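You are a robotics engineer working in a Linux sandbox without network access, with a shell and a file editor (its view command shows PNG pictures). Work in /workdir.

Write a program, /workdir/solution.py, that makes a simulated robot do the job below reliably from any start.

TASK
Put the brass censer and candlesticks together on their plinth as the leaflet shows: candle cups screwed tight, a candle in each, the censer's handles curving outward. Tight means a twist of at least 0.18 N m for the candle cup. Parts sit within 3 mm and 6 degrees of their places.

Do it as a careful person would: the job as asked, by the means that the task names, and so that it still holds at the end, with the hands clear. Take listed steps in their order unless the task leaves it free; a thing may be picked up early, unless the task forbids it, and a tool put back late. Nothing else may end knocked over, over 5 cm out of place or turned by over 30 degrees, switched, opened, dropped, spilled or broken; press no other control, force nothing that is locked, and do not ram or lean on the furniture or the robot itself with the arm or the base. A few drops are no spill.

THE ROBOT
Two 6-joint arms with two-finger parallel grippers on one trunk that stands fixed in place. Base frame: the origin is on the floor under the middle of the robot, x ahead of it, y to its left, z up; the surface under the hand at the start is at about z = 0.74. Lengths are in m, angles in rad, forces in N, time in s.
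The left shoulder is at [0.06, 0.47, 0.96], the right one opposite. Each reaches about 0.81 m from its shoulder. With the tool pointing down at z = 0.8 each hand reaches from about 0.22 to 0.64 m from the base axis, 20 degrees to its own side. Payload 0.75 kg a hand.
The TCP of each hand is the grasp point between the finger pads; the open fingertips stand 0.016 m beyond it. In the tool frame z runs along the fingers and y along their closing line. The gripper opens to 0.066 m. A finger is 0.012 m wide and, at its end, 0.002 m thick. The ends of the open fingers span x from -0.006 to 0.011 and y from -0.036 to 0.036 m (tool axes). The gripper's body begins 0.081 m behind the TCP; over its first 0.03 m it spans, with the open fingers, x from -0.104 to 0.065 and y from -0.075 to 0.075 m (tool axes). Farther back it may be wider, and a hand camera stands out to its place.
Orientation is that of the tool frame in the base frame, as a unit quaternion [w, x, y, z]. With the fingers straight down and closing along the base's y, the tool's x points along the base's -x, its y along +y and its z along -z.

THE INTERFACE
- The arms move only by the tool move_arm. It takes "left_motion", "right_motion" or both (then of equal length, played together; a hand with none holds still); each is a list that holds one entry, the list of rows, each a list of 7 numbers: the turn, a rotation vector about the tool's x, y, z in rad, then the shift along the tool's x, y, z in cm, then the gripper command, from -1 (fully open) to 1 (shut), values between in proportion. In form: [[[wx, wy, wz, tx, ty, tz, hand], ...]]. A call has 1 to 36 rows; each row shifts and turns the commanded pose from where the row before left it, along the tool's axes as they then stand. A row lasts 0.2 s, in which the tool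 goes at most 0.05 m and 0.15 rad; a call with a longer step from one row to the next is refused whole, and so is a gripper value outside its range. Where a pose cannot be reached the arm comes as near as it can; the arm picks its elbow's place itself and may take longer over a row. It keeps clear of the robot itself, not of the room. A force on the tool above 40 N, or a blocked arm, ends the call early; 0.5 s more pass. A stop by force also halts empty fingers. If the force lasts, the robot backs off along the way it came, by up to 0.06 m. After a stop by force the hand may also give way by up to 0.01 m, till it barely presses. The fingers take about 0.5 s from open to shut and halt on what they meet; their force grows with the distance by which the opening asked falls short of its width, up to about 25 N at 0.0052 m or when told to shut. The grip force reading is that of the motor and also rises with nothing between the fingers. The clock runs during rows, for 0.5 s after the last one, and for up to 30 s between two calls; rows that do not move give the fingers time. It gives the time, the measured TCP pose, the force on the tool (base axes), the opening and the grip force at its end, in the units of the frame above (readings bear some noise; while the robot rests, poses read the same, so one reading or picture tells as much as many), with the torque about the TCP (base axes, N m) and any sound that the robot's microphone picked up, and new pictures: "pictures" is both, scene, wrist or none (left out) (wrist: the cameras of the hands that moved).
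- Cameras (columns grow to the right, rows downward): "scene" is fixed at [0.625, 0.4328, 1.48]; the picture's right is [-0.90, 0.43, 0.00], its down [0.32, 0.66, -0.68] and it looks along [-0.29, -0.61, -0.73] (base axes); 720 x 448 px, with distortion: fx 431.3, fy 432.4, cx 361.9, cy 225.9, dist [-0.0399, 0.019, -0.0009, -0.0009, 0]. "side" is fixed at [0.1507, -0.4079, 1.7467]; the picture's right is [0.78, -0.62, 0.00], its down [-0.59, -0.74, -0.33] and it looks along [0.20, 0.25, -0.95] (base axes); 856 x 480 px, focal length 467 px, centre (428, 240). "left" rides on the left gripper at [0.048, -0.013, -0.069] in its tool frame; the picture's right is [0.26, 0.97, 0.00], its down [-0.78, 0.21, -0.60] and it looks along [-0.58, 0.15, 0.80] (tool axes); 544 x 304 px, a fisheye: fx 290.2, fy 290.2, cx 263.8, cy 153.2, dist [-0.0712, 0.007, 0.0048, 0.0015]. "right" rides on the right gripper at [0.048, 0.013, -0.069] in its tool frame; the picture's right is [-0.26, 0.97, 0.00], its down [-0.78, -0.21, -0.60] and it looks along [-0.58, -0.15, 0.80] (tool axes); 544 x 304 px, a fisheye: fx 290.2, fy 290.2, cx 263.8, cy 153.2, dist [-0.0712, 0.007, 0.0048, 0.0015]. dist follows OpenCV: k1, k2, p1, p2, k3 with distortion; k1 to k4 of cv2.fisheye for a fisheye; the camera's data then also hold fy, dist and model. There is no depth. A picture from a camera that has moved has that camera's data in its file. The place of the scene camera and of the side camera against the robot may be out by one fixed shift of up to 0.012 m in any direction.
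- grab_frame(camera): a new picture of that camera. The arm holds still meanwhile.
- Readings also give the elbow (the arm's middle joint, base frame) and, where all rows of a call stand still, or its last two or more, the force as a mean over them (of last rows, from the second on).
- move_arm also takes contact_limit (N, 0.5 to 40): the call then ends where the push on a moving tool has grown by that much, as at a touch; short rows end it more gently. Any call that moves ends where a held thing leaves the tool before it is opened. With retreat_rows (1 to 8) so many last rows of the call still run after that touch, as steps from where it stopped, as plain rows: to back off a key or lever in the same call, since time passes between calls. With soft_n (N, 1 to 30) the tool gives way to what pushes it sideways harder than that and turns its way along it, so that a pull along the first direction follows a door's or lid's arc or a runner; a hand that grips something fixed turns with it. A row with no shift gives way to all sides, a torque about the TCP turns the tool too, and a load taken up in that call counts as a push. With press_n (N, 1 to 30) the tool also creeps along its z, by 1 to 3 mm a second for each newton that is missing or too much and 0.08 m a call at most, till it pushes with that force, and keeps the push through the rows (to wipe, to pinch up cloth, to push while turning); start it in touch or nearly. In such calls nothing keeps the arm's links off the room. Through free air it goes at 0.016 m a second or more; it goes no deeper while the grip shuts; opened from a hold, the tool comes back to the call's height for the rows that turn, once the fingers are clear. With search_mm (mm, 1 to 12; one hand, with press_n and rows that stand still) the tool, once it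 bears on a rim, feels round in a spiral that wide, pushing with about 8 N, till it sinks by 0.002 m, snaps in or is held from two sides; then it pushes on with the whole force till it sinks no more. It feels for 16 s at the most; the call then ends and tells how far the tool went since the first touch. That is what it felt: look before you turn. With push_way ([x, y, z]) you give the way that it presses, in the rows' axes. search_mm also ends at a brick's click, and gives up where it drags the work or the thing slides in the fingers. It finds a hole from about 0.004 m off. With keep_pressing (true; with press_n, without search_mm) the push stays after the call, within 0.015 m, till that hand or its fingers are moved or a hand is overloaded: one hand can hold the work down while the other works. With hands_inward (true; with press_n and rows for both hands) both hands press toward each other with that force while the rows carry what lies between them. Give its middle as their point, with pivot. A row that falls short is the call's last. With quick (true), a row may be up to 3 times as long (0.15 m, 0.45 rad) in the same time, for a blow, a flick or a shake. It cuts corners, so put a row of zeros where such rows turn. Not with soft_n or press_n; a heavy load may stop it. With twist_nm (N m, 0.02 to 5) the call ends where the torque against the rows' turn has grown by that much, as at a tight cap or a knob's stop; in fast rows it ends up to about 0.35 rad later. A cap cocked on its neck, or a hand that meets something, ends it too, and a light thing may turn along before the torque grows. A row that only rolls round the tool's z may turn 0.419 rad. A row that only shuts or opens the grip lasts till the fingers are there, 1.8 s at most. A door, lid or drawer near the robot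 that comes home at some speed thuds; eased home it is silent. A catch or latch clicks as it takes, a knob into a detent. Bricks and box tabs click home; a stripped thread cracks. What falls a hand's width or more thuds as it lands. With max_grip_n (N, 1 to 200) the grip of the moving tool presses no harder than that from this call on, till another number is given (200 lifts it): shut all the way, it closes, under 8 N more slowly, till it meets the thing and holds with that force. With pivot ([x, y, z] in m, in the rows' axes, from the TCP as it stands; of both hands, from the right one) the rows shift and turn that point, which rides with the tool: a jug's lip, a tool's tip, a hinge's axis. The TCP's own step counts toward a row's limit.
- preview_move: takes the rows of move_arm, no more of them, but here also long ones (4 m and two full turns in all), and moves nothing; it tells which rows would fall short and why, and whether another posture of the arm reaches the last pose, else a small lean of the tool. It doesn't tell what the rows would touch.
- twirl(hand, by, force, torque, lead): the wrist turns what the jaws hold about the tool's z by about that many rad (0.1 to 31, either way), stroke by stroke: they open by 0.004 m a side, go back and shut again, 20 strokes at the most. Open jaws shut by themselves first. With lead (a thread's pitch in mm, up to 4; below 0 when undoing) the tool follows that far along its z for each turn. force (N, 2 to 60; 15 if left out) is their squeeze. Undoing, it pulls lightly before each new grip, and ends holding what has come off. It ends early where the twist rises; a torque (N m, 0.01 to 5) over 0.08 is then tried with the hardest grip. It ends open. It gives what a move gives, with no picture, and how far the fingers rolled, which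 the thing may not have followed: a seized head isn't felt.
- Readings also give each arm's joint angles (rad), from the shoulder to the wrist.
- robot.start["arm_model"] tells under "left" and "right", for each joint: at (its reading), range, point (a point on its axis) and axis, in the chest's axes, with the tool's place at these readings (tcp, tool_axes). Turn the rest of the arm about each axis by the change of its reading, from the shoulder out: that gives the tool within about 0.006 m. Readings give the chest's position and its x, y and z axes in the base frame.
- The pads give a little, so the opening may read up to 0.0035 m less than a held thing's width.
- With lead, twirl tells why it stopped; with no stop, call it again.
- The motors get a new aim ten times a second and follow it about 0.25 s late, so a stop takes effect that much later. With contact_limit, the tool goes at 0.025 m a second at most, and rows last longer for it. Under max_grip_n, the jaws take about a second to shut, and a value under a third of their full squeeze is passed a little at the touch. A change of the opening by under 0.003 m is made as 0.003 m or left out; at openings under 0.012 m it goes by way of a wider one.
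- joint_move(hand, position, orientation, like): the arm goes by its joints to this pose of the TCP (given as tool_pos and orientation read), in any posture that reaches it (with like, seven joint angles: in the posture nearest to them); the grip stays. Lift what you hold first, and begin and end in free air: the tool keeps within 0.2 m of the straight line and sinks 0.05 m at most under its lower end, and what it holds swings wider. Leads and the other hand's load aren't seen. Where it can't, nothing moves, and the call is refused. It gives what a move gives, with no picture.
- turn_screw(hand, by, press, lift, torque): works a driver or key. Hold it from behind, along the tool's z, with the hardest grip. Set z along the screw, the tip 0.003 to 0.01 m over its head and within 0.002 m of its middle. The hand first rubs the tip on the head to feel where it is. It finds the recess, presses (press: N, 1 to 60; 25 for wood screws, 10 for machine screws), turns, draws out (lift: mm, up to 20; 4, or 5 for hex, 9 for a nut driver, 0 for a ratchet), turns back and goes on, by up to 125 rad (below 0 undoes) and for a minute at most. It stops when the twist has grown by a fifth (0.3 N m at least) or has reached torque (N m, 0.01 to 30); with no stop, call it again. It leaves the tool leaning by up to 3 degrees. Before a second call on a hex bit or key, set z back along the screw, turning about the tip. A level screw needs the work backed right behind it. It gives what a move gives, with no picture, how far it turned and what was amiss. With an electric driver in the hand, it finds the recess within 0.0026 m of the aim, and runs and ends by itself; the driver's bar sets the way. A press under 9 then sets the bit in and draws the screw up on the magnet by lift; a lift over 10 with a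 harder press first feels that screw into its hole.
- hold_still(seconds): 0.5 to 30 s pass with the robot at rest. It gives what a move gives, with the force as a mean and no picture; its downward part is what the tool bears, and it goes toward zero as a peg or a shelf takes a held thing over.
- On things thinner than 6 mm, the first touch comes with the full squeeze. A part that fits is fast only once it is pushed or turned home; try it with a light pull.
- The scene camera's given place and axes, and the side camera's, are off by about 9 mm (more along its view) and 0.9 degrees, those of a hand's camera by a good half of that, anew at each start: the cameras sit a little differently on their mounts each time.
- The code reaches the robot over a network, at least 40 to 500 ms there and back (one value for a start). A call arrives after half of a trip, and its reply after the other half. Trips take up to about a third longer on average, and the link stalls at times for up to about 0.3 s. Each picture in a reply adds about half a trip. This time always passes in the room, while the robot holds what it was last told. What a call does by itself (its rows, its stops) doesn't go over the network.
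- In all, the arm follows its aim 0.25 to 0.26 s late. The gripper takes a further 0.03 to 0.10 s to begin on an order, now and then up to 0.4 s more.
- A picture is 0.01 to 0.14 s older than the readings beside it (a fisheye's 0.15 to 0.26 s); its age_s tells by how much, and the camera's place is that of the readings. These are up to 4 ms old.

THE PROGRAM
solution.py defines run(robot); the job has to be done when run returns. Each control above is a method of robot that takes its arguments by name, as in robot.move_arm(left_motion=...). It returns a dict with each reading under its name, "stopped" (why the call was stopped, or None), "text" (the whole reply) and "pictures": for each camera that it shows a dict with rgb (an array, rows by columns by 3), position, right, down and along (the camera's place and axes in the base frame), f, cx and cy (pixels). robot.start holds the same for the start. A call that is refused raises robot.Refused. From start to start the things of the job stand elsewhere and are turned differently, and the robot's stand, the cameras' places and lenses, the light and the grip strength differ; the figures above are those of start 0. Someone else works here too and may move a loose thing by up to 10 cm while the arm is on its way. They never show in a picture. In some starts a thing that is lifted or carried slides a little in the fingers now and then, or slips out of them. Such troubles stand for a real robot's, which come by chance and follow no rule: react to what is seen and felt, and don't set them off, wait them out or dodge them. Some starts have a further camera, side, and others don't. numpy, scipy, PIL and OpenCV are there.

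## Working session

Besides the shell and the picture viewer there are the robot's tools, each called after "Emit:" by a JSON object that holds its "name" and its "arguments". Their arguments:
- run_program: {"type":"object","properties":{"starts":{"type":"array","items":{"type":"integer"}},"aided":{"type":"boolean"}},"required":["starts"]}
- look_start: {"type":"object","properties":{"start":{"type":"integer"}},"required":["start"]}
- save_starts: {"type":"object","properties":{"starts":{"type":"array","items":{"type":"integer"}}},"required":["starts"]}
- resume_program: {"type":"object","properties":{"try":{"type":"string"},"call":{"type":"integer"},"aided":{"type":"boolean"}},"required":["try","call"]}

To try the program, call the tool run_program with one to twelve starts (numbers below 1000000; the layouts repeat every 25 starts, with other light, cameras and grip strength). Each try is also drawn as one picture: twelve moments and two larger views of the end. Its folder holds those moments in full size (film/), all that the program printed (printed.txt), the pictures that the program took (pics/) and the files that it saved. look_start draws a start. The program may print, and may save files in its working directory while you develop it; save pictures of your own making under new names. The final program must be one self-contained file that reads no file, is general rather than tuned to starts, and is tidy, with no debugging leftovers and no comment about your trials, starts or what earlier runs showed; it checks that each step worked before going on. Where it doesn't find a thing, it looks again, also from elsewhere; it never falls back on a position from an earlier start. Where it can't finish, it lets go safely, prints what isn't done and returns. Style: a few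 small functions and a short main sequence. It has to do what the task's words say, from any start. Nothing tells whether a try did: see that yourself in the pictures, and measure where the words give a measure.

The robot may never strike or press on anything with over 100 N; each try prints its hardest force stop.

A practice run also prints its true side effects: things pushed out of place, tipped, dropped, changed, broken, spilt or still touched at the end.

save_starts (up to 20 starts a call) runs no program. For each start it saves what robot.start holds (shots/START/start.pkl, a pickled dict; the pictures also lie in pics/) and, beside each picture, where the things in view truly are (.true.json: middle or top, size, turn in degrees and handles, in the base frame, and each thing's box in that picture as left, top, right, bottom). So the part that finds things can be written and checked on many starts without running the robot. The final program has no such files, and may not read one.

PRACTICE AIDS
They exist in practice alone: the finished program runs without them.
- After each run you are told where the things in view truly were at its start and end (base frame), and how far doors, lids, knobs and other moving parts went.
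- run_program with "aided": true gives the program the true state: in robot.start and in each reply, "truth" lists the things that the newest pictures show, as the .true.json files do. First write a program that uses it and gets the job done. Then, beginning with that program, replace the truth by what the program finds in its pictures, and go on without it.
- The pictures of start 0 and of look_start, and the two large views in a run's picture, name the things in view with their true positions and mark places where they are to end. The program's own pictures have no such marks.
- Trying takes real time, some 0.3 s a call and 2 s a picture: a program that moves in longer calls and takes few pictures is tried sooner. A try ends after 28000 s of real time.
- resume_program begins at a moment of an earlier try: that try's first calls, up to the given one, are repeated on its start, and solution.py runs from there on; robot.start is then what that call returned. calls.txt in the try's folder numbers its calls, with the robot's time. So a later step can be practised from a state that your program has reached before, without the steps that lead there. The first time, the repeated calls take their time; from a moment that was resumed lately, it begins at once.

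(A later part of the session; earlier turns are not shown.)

View /workdir/tmp/a.png

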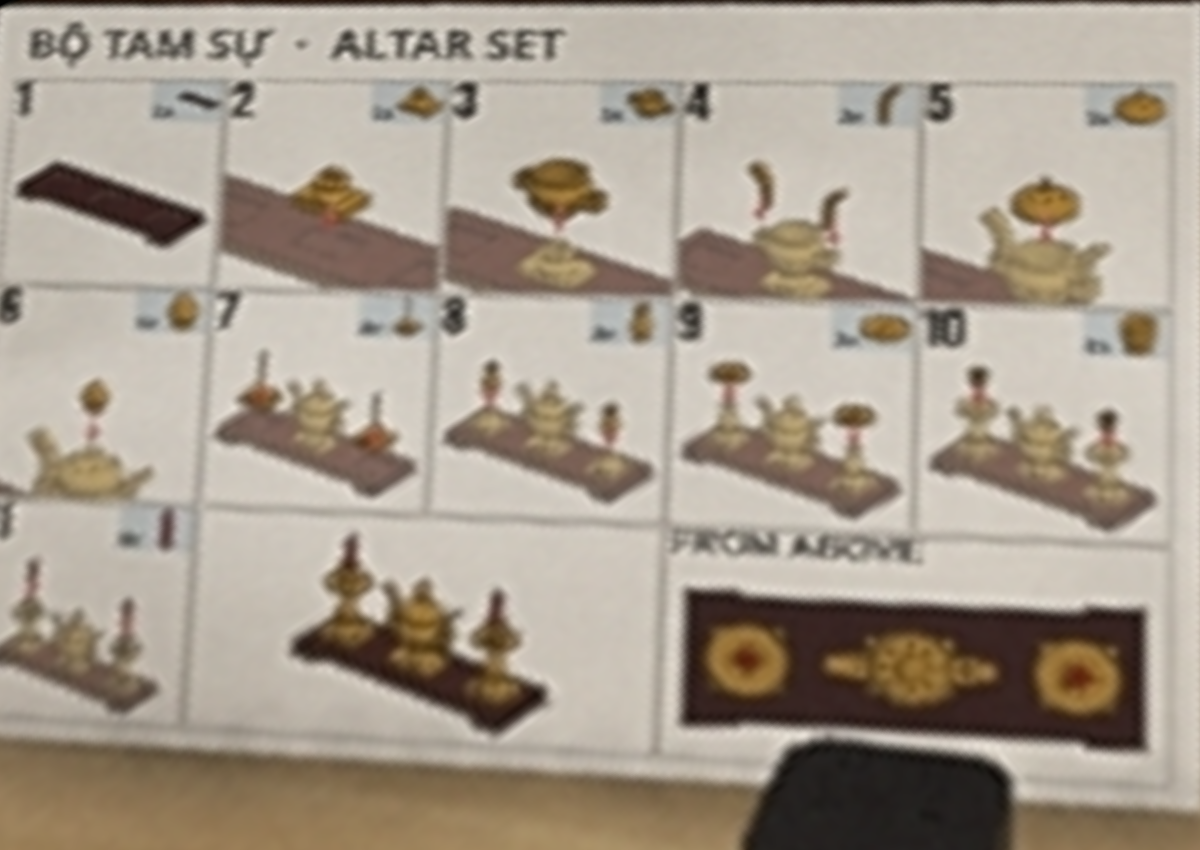

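View /workdir/tmp/b.png

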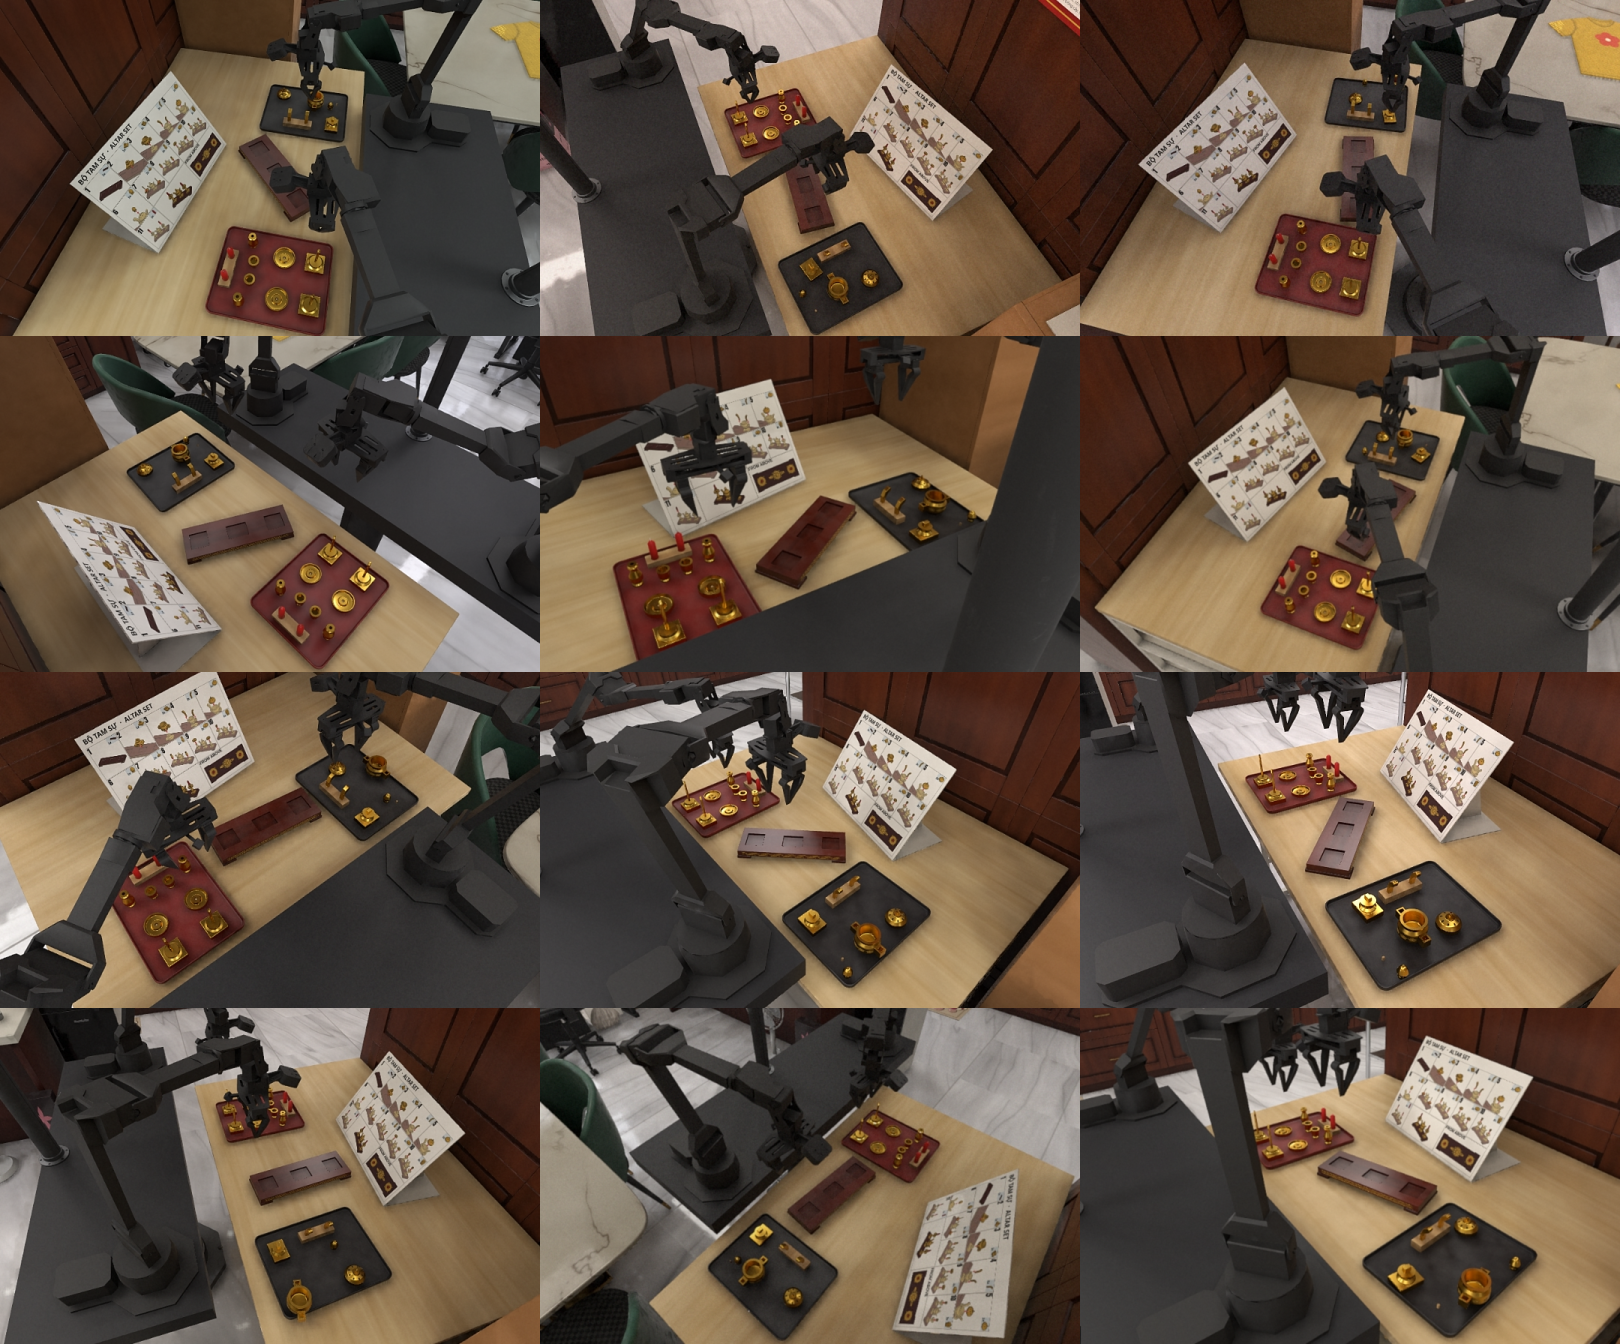

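```bash
cd /workdir && cat > tmp/lay.py <<'E'
import json,glob,pickle,numpy as np,cv2
def truth(s):
    T={}
    for f in glob.glob(f'/workdir/shots/{s}/pics/*.true.json'):
        for t in json.load(open(f))['things']:
            T[(t['name'],tuple(t.get('centre',())))]=t
    return [T[k] for k in sorted(T)]
if __name__=='__main__':
  ims=[]
  for s in range(25):
    d=pickle.load(open(f'/workdir/shots/{s}/start.pkl','rb'))
    T=truth(s)
    print(s,' '.join(f"{t['name'].split()[-1][:4]}({t['centre'][0]:.3f},{t['centre'][1]:.3f},{t['yaw']:.0f})" for t in T if t['name'].split()[-1] in('plinth','bowl','lid','pedestal','finial','cup','handle')), T[-1]['foot_top_z'], d['left_tool_pos'],d['right_tool_pos'],d['chest position'])
    im=np.full((250,550,3),255,np.uint8)
    P=lambda x,y:(int((0.35-y)*500),int((0.68-x)*500))
    for t in T:
        a=np.radians(t['yaw']);R=np.array([[np.cos(a),-np.sin(a)],[np.sin(a),np.cos(a)]])
        c=np.array([[1,1],[1,-1],[-1,-1],[-1,1]])*np.array(t['size'][:2])/2@R.T+t['centre'][:2]
        cv2.polylines(im,[np.int32([P(*p) for p in c])],True,(0,0,0))
        cv2.putText(im,t['name'].split()[-1][:3],P(*t['centre'][:2]),0,0.35,(0,0,255))
    cv2.putText(im,str(s),(5,15),0,0.5,(255,0,0)); im[0]=0; im[:,0]=0
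    ims.append(im)
  ims+= [ims[0]*0]*2
  cv2.imwrite('/workdir/tmp/a.png',np.vstack([np.hstack(ims[i*3:i*3+3]) for i in range(9)]))
  print(set((t['name'],tuple(t['size'])) for s in range(40) for t in truth(s)))
E
python3 tmp/lay.py
```

```text
0 cup(0.480,0.147,-92) bowl(0.390,-0.549,-93) hand(0.415,-0.449,-93) hand(0.475,-0.452,-93) lid(0.473,-0.543,-48) pede(0.325,-0.451,-93) fini(0.319,-0.612,78) plin(0.454,-0.192,-100) [0.74, 0.766] [0.3524, 0.0281, 0.9592] [0.386, -0.3226, 1.0113] [0.0001, 0.0, 0.96]
1 cup(0.435,0.085,-90) bowl(0.349,-0.600,-90) hand(0.369,-0.498,-90) hand(0.429,-0.498,-90) lid(0.471,-0.627,-147) pede(0.279,-0.505,-90) fini(0.292,-0.597,73) plin(0.427,-0.261,134) [0.74, 0.766] [0.2876, -0.0316, 0.9597] [0.3629, -0.3886, 1.0091] [0.0001, -0.0, 0.9599]
2 cup(0.485,0.135,-90) bowl(0.391,-0.556,-85) hand(0.402,-0.454,-85) hand(0.462,-0.449,-85) lid(0.493,-0.561,90) pede(0.346,-0.469,-77) fini(0.296,-0.526,-36) plin(0.437,-0.199,-98) [0.74, 0.766] [0.3515, 0.0425, 1.0118] [0.4247, -0.3646, 1.0474] [-0.0003, 0.0, 0.9599]
3 cup(0.535,0.135,-90) bowl(0.358,-0.620,-74) hand(0.439,-0.458,-86) hand(0.499,-0.453,-86) lid(0.503,-0.525,10) pede(0.364,-0.465,-74) fini(0.485,-0.620,96) plin(0.425,-0.189,-79) [0.74, 0.766] [0.3515, 0.0391, 0.9604] [0.3572, -0.2688, 1.0398] [0.0001, -0.0, 0.9601]
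4 cup(0.485,0.135,-90) bowl(0.387,-0.558,-93) hand(0.412,-0.457,-93) hand(0.472,-0.460,-93) lid(0.512,-0.597,31) pede(0.322,-0.459,-93) fini(0.324,-0.616,75) plin(0.458,-0.183,-28) [0.74, 0.766] [0.2894, 0.0159, 1.0474] [0.3378, -0.3381, 1.0587] [-0.0, 0.0001, 0.96]
5 cup(0.435,0.135,-90) bowl(0.350,-0.550,-90) hand(0.370,-0.448,-90) hand(0.430,-0.448,-90) lid(0.456,-0.598,119) pede(0.280,-0.455,-90) fini(0.272,-0.609,63) plin(0.404,-0.206,-57) [0.74, 0.766] [0.3524, 0.0313, 0.9608] [0.4164, -0.4091, 1.0658] [-0.0, 0.0, 0.9601]
6 cup(0.480,0.150,-91) bowl(0.400,-0.550,-90) hand(0.420,-0.448,-90) hand(0.480,-0.448,-90) lid(0.484,-0.550,135) pede(0.323,-0.501,-112) fini(0.520,-0.450,155) plin(0.377,-0.181,77) [0.74, 0.766] [0.3534, 0.0242, 0.9598] [0.3771, -0.3065, 1.0194] [0.0, 0.0, 0.9598]
7 cup(0.435,0.085,-90) bowl(0.391,-0.652,2) hand(0.370,-0.498,-90) hand(0.430,-0.498,-90) lid(0.466,-0.564,-134) pede(0.280,-0.505,-90) fini(0.294,-0.601,-178) plin(0.437,-0.264,83) [0.74, 0.766] [0.3536, -0.0161, 0.9561] [0.325, -0.4049, 1.0332] [0.0001, 0.0, 0.9601]
8 cup(0.435,0.085,-90) bowl(0.337,-0.630,88) hand(0.370,-0.498,-90) hand(0.430,-0.498,-90) lid(0.441,-0.631,93) pede(0.280,-0.505,-90) fini(0.253,-0.652,-80) plin(0.417,-0.262,-45) [0.74, 0.766] [0.3535, -0.0063, 0.9598] [0.3243, -0.3343, 1.0218] [0.0001, -0.0, 0.9599]
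9 cup(0.478,0.143,-89) bowl(0.385,-0.552,-89) hand(0.403,-0.450,-89) hand(0.463,-0.449,-89) lid(0.466,-0.568,-139) pede(0.341,-0.453,-85) fini(0.317,-0.619,-54) plin(0.419,-0.194,-132) [0.74, 0.766] [0.3532, 0.0259, 0.995] [0.3606, -0.2797, 1.0828] [-0.0, -0.0002, 0.96]
10 cup(0.535,0.135,-90) bowl(0.372,-0.621,77) hand(0.457,-0.461,-86) hand(0.517,-0.457,-86) lid(0.532,-0.599,2) pede(0.368,-0.474,-86) fini(0.517,-0.504,-139) plin(0.519,-0.242,4) [0.74, 0.766] [0.3481, 0.0632, 1.0098] [0.3718, -0.2588, 1.0164] [-0.0, -0.0001, 0.9601]
11 cup(0.435,0.085,-90) bowl(0.340,-0.611,-91) hand(0.362,-0.510,-91) hand(0.422,-0.511,-91) lid(0.466,-0.593,-53) pede(0.272,-0.515,-91) fini(0.277,-0.615,-82) plin(0.347,-0.254,84) [0.74, 0.766] [0.2888, -0.0224, 0.9588] [0.3112, -0.4097, 1.0249] [-0.0002, -0.0, 0.96]
12 cup(0.484,0.146,-93) bowl(0.394,-0.618,-166) hand(0.415,-0.467,-85) hand(0.475,-0.462,-85) lid(0.525,-0.486,178) pede(0.315,-0.516,174) fini(0.518,-0.621,14) plin(0.478,-0.213,-71) [0.74, 0.766] [0.3527, 0.0273, 0.9824] [0.3308, -0.2554, 1.0718] [-0.0001, 0.0, 0.96]
13 cup(0.485,0.135,-90) bowl(0.402,-0.586,-72) hand(0.402,-0.452,-87) hand(0.462,-0.449,-87) lid(0.492,-0.549,-87) pede(0.297,-0.459,116) fini(0.291,-0.558,-138) plin(0.431,-0.175,-10) [0.74, 0.766] [0.3529, 0.0195, 0.9597] [0.3728, -0.3543, 1.0019] [-0.0, -0.0, 0.9599]
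14 cup(0.485,0.135,-90) bowl(0.400,-0.550,-90) hand(0.420,-0.448,-90) hand(0.480,-0.448,-90) lid(0.492,-0.524,-157) pede(0.330,-0.455,-90) fini(0.307,-0.600,9) plin(0.468,-0.211,-149) [0.74, 0.766] [0.2879, 0.0354, 1.0421] [0.3709, -0.2682, 0.9877] [-0.0, 0.0, 0.9599]
15 cup(0.479,0.146,-90) bowl(0.395,-0.598,11) hand(0.405,-0.451,-91) hand(0.465,-0.451,-91) lid(0.505,-0.561,94) pede(0.335,-0.465,-108) fini(0.313,-0.559,135) plin(0.438,-0.189,98) [0.74, 0.766] [0.2901, 0.0077, 1.0453] [0.418, -0.317, 1.0504] [-0.0, -0.0001, 0.96]
16 cup(0.485,0.135,-90) bowl(0.400,-0.550,-90) hand(0.420,-0.448,-90) hand(0.480,-0.448,-90) lid(0.484,-0.589,-178) pede(0.330,-0.455,-90) fini(0.337,-0.612,80) plin(0.440,-0.195,147) [0.74, 0.766] [0.3503, 0.0495, 0.9603] [0.4142, -0.319, 0.9949] [0.0001, -0.0001, 0.96]
17 cup(0.485,0.135,-90) bowl(0.396,-0.586,53) hand(0.423,-0.456,-90) hand(0.483,-0.456,-90) lid(0.507,-0.523,-148) pede(0.334,-0.464,-90) fini(0.301,-0.560,-152) plin(0.424,-0.211,52) [0.74, 0.766] [0.3488, 0.0588, 0.9605] [0.3843, -0.3782, 1.0475] [0.0, -0.0002, 0.9601]
18 cup(0.435,0.085,-90) bowl(0.367,-0.632,179) hand(0.370,-0.498,-90) hand(0.430,-0.498,-90) lid(0.455,-0.600,-90) pede(0.280,-0.505,-90) fini(0.455,-0.666,80) plin(0.418,-0.233,-37) [0.74, 0.766] [0.2902, -0.0004, 1.0429] [0.3082, -0.3919, 1.0536] [0.0001, -0.0001, 0.96]
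19 cup(0.485,0.135,-90) bowl(0.398,-0.566,-7) hand(0.420,-0.448,-90) hand(0.480,-0.448,-90) lid(0.505,-0.550,-90) pede(0.529,-0.468,-87) fini(0.304,-0.530,0) plin(0.339,-0.187,-91) [0.74, 0.766] [0.3533, 0.0137, 0.9594] [0.444, -0.3836, 1.0196] [0.0002, 0.0, 0.9599]
20 cup(0.435,0.085,-90) bowl(0.350,-0.600,-90) hand(0.370,-0.498,-90) hand(0.430,-0.498,-90) lid(0.445,-0.570,-99) pede(0.280,-0.505,-90) fini(0.285,-0.643,-103) plin(0.439,-0.257,105) [0.74, 0.766] [0.3531, 0.0215, 0.9598] [0.3553, -0.4304, 1.0164] [0.0, -0.0, 0.9599]
21 cup(0.485,0.135,-90) bowl(0.384,-0.553,-95) hand(0.412,-0.453,-95) hand(0.472,-0.459,-95) lid(0.496,-0.604,89) pede(0.306,-0.502,170) fini(0.304,-0.595,-48) plin(0.471,-0.197,-44) [0.74, 0.766] [0.3538, -0.0039, 0.9592] [0.3253, -0.2632, 1.091] [-0.0001, -0.0, 0.9599]
22 cup(0.479,0.147,-91) bowl(0.406,-0.586,-60) hand(0.418,-0.454,-88) hand(0.478,-0.452,-88) lid(0.507,-0.553,-88) pede(0.329,-0.464,-88) fini(0.327,-0.600,-158) plin(0.365,-0.191,-75) [0.74, 0.766] [0.29, 0.0102, 1.0414] [0.4145, -0.4321, 1.0928] [0.0001, -0.0001, 0.9599]
23 cup(0.485,0.135,-90) bowl(0.348,-0.569,78) hand(0.399,-0.456,-96) hand(0.459,-0.462,-96) lid(0.445,-0.564,48) pede(0.283,-0.471,-93) fini(0.335,-0.490,62) plin(0.456,-0.224,7) [0.74, 0.766] [0.3532, 0.0292, 0.9913] [0.4366, -0.3834, 1.004] [0.0, 0.0001, 0.9599]
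24 cup(0.485,0.148,-94) bowl(0.385,-0.563,-86) hand(0.398,-0.460,-86) hand(0.458,-0.456,-86) lid(0.464,-0.521,27) pede(0.299,-0.472,71) fini(0.290,-0.623,-72) plin(0.467,-0.208,-42) [0.74, 0.766] [0.348, 0.0642, 1.0012] [0.4676, -0.3746, 1.0319] [0.0001, 0.0001, 0.9602]
{('candlestick foot', (0.05, 0.05, 0.104)), ('censer bowl', (0.094, 0.06, 0.05)), ('censer lid', (0.053, 0.053, 0.042)), ('candle cup', (0.026, 0.026, 0.029)), ('lotus bud finial', (0.021, 0.021, 0.032)), ('red candle', (0.016, 0.016, 0.06)), ('censer pedestal', (0.058, 0.044, 0.046)), ('censer handle', (0.023, 0.012, 0.059)), ('rosewood plinth', (0.314, 0.112, 0.026)), ('drip pan', (0.058, 0.058, 0.012)), ('candlestick stem', (0.028, 0.028, 0.056))}
```

View /workdir/tmp/a.png

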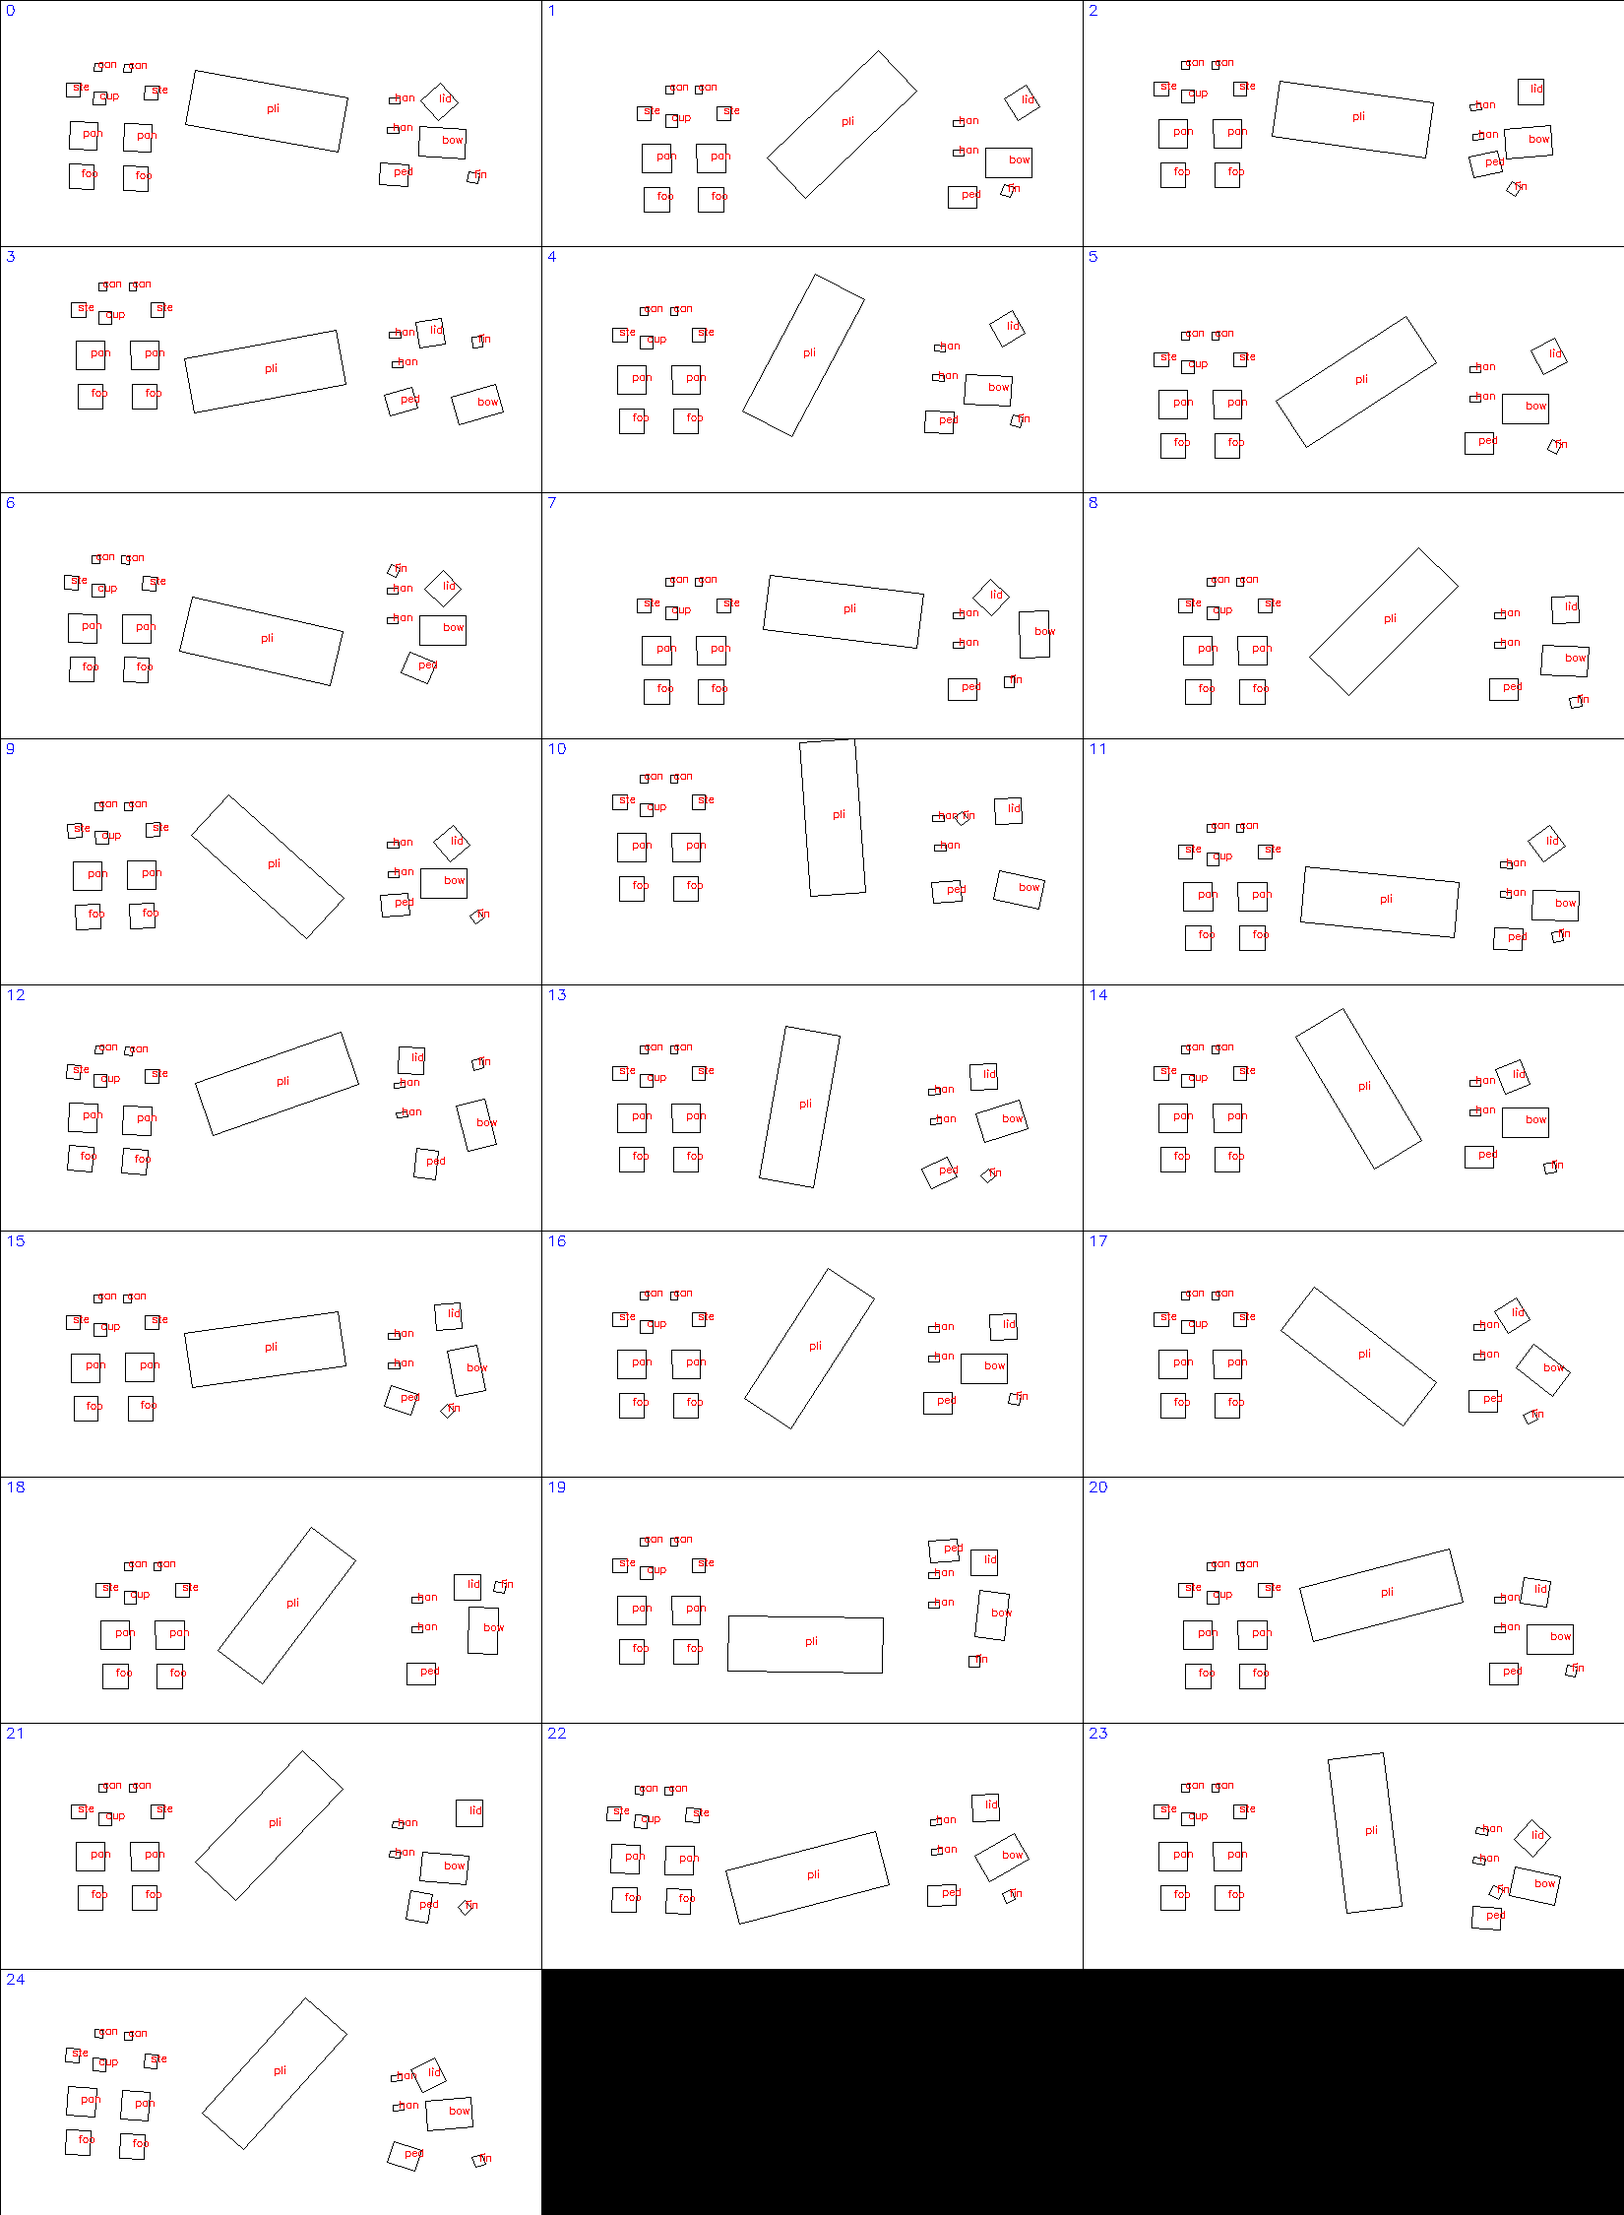

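```bash
cd /workdir
cat > solution.py <<'E'
import numpy as np, pickle, time
from scipy.spatial.transform import Rotation as Rot
DOWN=np.diag([-1.,1,-1])
LOG=[]
def pose(r,h):
    q=r[h+'_orientation']
    return np.array(r[h+'_tool_pos']),Rot.from_quat([*q[1:],q[0]]).as_matrix()
def ori(yaw,pitch=0):
    return Rot.from_euler('z',yaw,degrees=True).as_matrix()@Rot.from_euler('y',-pitch,degrees=True).as_matrix()@DOWN
class Arm:
    def __init__(s,robot,h):
        s.robot=robot;s.h=h;s.p,s.R=pose(robot.start,h);s.g=-1
    def go(s,p,R,step=0.04,rest=2,**kw):
        p=np.array(p,float)
        rv=Rot.from_matrix(s.R.T@R).as_rotvec()
        n=max(1,int(np.ceil(max(np.linalg.norm(p-s.p)/step,np.linalg.norm(rv)/0.14))))
        rows=[];Rc=s.R
        for i in range(n):
            rows.append([*(rv/n),*(100*Rc.T@(p-s.p)/n),s.g]);Rc=Rc@Rot.from_rotvec(rv/n).as_matrix()
        rows+=[[0]*6+[s.g]]*rest
        r=s.robot.move_arm(**{s.h+'_motion':[[[float(x) for x in q] for q in rows]]},**kw)
        s.p,s.R=p,R
        pm,Rm=pose(r,s.h)
        print(len(LOG),s.h,r['clock'],p.round(4),'err',((pm-p)*1000).round(1),np.degrees(Rot.from_matrix(Rm@R.T).as_rotvec()).round(2),r[s.h+'_contact_force'],r['stopped'])
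        LOG.append(dict(r,hand=s.h,cmd=(p,R)))
        return r
def run(robot):
    print(robot.start.get('truth'))
    R=Arm(robot,'right');L=Arm(robot,'left')
    r=R.go([0.38,-0.3,0.95],ori(0),pictures='wrist');print(r['text'])
    for i in range(3): R.go(R.p,R.R)
    for ax in range(3):
        for sg in (1,1,1,1,1,1,-1,-1,-1,-1,-1,-1):
            R.go(R.p+np.eye(3)[ax]*0.001*sg,R.R,pictures='wrist')
    for p,y,t in [([0.45,-0.19,0.95],0,0),([0.45,-0.19,0.9],40,0),([0.45,-0.19,0.85],80,0),([0.45,-0.19,0.82],-10,0),([0.43,-0.3,0.82],20,0),([0.47,-0.09,0.82],40,0),([0.42,-0.19,0.9],0,-25),([0.42,-0.19,1.0],0,-30),
                  ([0.40,-0.53,1.0],0,-30),([0.40,-0.53,0.9],0,-20),([0.39,-0.55,0.85],0,0),([0.39,-0.55,0.84],-90,0),([0.39,-0.55,0.84],0,-30),([0.325,-0.45,0.84],0,0),([0.325,-0.45,0.84],60,0),([0.44,-0.45,0.85],90,0),([0.42,-0.45,0.85],0,0),([0.47,-0.54,0.84],-60,0),([0.32,-0.61,0.83],-60,0),([0.38,-0.4,0.95],0,0),([0.53,-0.25,0.92],0,10),([0.53,-0.12,0.92],0,10),([0.38,-0.4,1.0],0,0)]:
        R.go(p,ori(y,t),pictures='wrist')
    for p,y,t in [([0.4,0.12,1.0],0,-30),([0.4,0.12,0.92],0,0),([0.4,0.12,0.9],-60,0),([0.32,0.18,0.88],-40,0),([0.32,0.07,0.88],0,0),([0.41,0.18,0.88],-80,0),([0.41,0.18,0.8],-90,0),([0.41,0.18,0.88],-80,0),([0.48,0.147,0.84],0,0),([0.49,0.04,0.84],-40,0),([0.54,0.12,0.85],0,0),([0.48,0.12,0.85],0,-25),([0.4,0.12,1.0],0,0)]:
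        L.go(p,ori(y,t),pictures='wrist')
    pickle.dump(LOG,open('log.pkl','wb'))
E
```

```text
(no output)
```

Emit:
{"name": "run_program", "arguments": {"starts": [0], "aided": true}}

```text
start 0: the program ran to its end; ended at 149 s after 76 calls; force stops 1, the hardest at 40 N; side effects: none; picture: runs/003_start0/film.png
truly, at the start (base frame, m): rosewood plinth middle [0.454, -0.192, 0.753], turned -100.0 degrees; candlestick foot middle [0.321, 0.184, 0.796], turned -92.0 degrees; candlestick stem middle [0.497, 0.201, 0.772], turned -92.0 degrees; drip pan middle [0.404, 0.18, 0.75], turned -92.0 degrees; red candle middle [0.543, 0.15, 0.777], turned -92.0 degrees; candlestick foot middle [0.317, 0.074, 0.796], turned -92.0 degrees; candlestick stem middle [0.491, 0.042, 0.772], turned -92.0 degrees; drip pan middle [0.4, 0.07, 0.75], turned -92.0 degrees; red candle middle [0.541, 0.09, 0.777], turned -92.0 degrees; censer pedestal middle [0.325, -0.451, 0.767], turned -93.0 degrees; censer bowl middle [0.39, -0.549, 0.769], turned -93.0 degrees; censer handle middle [0.415, -0.449, 0.776], turned -93.0 degrees; censer handle middle [0.475, -0.452, 0.776], turned -93.0 degrees; censer lid middle [0.473, -0.543, 0.765], turned -48.0 degrees; lotus bud finial middle [0.319, -0.612, 0.76], turned 78.0 degrees; candle cup middle [0.48, 0.147, 0.758], turned -92.0 degrees
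truly, at the end (base frame, m): rosewood plinth middle [0.454, -0.192, 0.753], turned -100.0 degrees; candlestick foot middle [0.321, 0.184, 0.796], turned -92.0 degrees; candlestick stem middle [0.497, 0.201, 0.772], turned -92.0 degrees; drip pan middle [0.404, 0.18, 0.75], turned -92.0 degrees; red candle middle [0.543, 0.15, 0.777], turned -92.0 degrees; candlestick foot middle [0.317, 0.074, 0.796], turned -92.0 degrees; candlestick stem middle [0.491, 0.042, 0.772], turned -92.0 degrees; drip pan middle [0.4, 0.07, 0.75], turned -92.0 degrees; red candle middle [0.541, 0.09, 0.777], turned -92.0 degrees; censer pedestal middle [0.325, -0.451, 0.767], turned -93.0 degrees; censer bowl middle [0.39, -0.549, 0.769], turned -93.0 degrees; censer handle middle [0.415, -0.449, 0.776], turned -93.0 degrees; censer handle middle [0.475, -0.452, 0.776], turned -93.0 degrees; censer lid middle [0.473, -0.543, 0.765], turned -48.0 degrees; lotus bud finial middle [0.319, -0.612, 0.76], turned 78.0 degrees; candle cup middle [0.48, 0.147, 0.758], turned -92.0 degrees
55  0.84] err [-0.3  1.8  1.6] [ 0.38 -0.45 -0.34] [-12.4, 2.6, 0.8] None
53 right 94.4 [ 0.325 -0.45   0.84 ] err [-0.2  2.1 -2.2] [ 0.34  0.8  -0.34] [11.0, 0.1, -3.6] None
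54 right 97.3 [ 0.325 -0.45   0.84 ] err [-0.2  1.3 -1.7] [ 0.13  0.47 -0.51] [5.5, -0.4, -2.8] None
55 right 99.4 [ 0.44 -0.45  0.85] err [-2.5  0.8  2.6] [ 0.49 -0.16 -0.32] [-11.8, -0.8, -0.4] None
56 right 103.1 [ 0.42 -0.45  0.85] err [ 0.3  0.7 -5.5] [0.34 0.92 0.34] [10.0, 0.5, -5.4] None
57 right 106.0 [ 0.47 -0.54  0.84] err [-0.6  2.7  1.8] [ 0.4  -0.23  0.1 ] [-12.3, 2.4, 0.6] None
58 right 108.2 [ 0.32 -0.61  0.83] err [-0.2  4.  -5.8] [1.11 0.55 0.1 ] [10.3, -4.4, -4.2] None
59 right 111.1 [ 0.38 -0.4   0.95] err [-3.3 -1.  -0.9] [ 0.46  0.11 -0.46] [-6.7, -2.1, -4.7] None
60 right 113.6 [ 0.53 -0.25  0.92] err [-1.4 -1.9  2.2] [ 0.14  0.13 -0.33] [-13.7, -8.2, -2.7] None
61 right 115.7 [ 0.53 -0.12  0.92] err [ 1.7 -1.9  0.2] [ 0.02  0.02 -0.23] [-19.0, -16.0, -3.9] None
62 right 118.8 [ 0.38 -0.4   1.  ] err [ 1.7  0.4 -2.7] [-0.23  0.34 -0.23] [11.4, 4.4, 0.3] None
63 left 120.9 [0.4  0.12 1.  ] err [ 6.1 -8.6 -8.9] [-1.84 -2.34  1.56] [-3.8, 4.7, -6.1] stopped in row 6 (left hand): the force on the tool passed its limit at 40 N (the readings are from after the stop); the commanded pose is now the measured one
64 left 123.0 [0.4  0.12 0.92] err [ 12.4 -12.4 -10. ] [-1.72 -2.63  1.49] [15.9, -15.3, -0.1] None
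65 left 125.9 [0.4  0.12 0.9 ] err [ 13.  -15.2   2. ] [-2.93 -3.47  1.53] [7.3, -8.3, 3.1] None
66 left 127.8 [0.32 0.18 0.88] err [ 12.8 -16.7 -12.7] [-2.22 -3.09  1.32] [11.1, -10.4, -2.2] None
67 left 130.0 [0.32 0.07 0.88] err [ 16.5 -16.6   5.5] [-3.32 -4.13  1.15] [-8.5, 15.2, -1.8] None
68 left 133.3 [0.41 0.18 0.88] err [ 10.7 -15.7  -9.9] [-1.99 -2.37  1.28] [12.9, -12.7, -2.4] None
69 left 135.0 [0.41 0.18 0.8 ] err [ 19.6 -22.3  10.7] [-3.73 -4.38  1.46] [1.6, -2.5, 5.3] None
70 left 136.7 [0.41 0.18 0.88] err [  8.2 -12.9 -14.1] [-1.86 -2.03  1.28] [-0.5, 0.6, -8.3] None
71 left 140.0 [0.48  0.147 0.84 ] err [ 12.7 -17.5  11.7] [-3.21 -3.78  1.15] [-16.6, 12.4, 0.2] None
72 left 142.2 [0.49 0.04 0.84] err [17.6  3.8 46.6] [-5.3  -5.16  9.77] [-15.5, 15.3, 11.0] None
73 left 144.5 [0.54 0.12 0.85] err [-4.5 14.8 -9.8] [-2.18 -1.95  9.18] [7.2, -5.0, -4.7] None
74 left 146.6 [0.48 0.12 0.85] err [ 0.3  4.1 11.5] [-3.61 -3.95  9.14] [-25.8, 15.3, -1.5] None
75 left 148.8 [0.4  0.12 1.  ] err [ -5.6   0.1 -10.3] [-2.3  -2.64  9.41] [14.8, -15.4, 3.6] None
```

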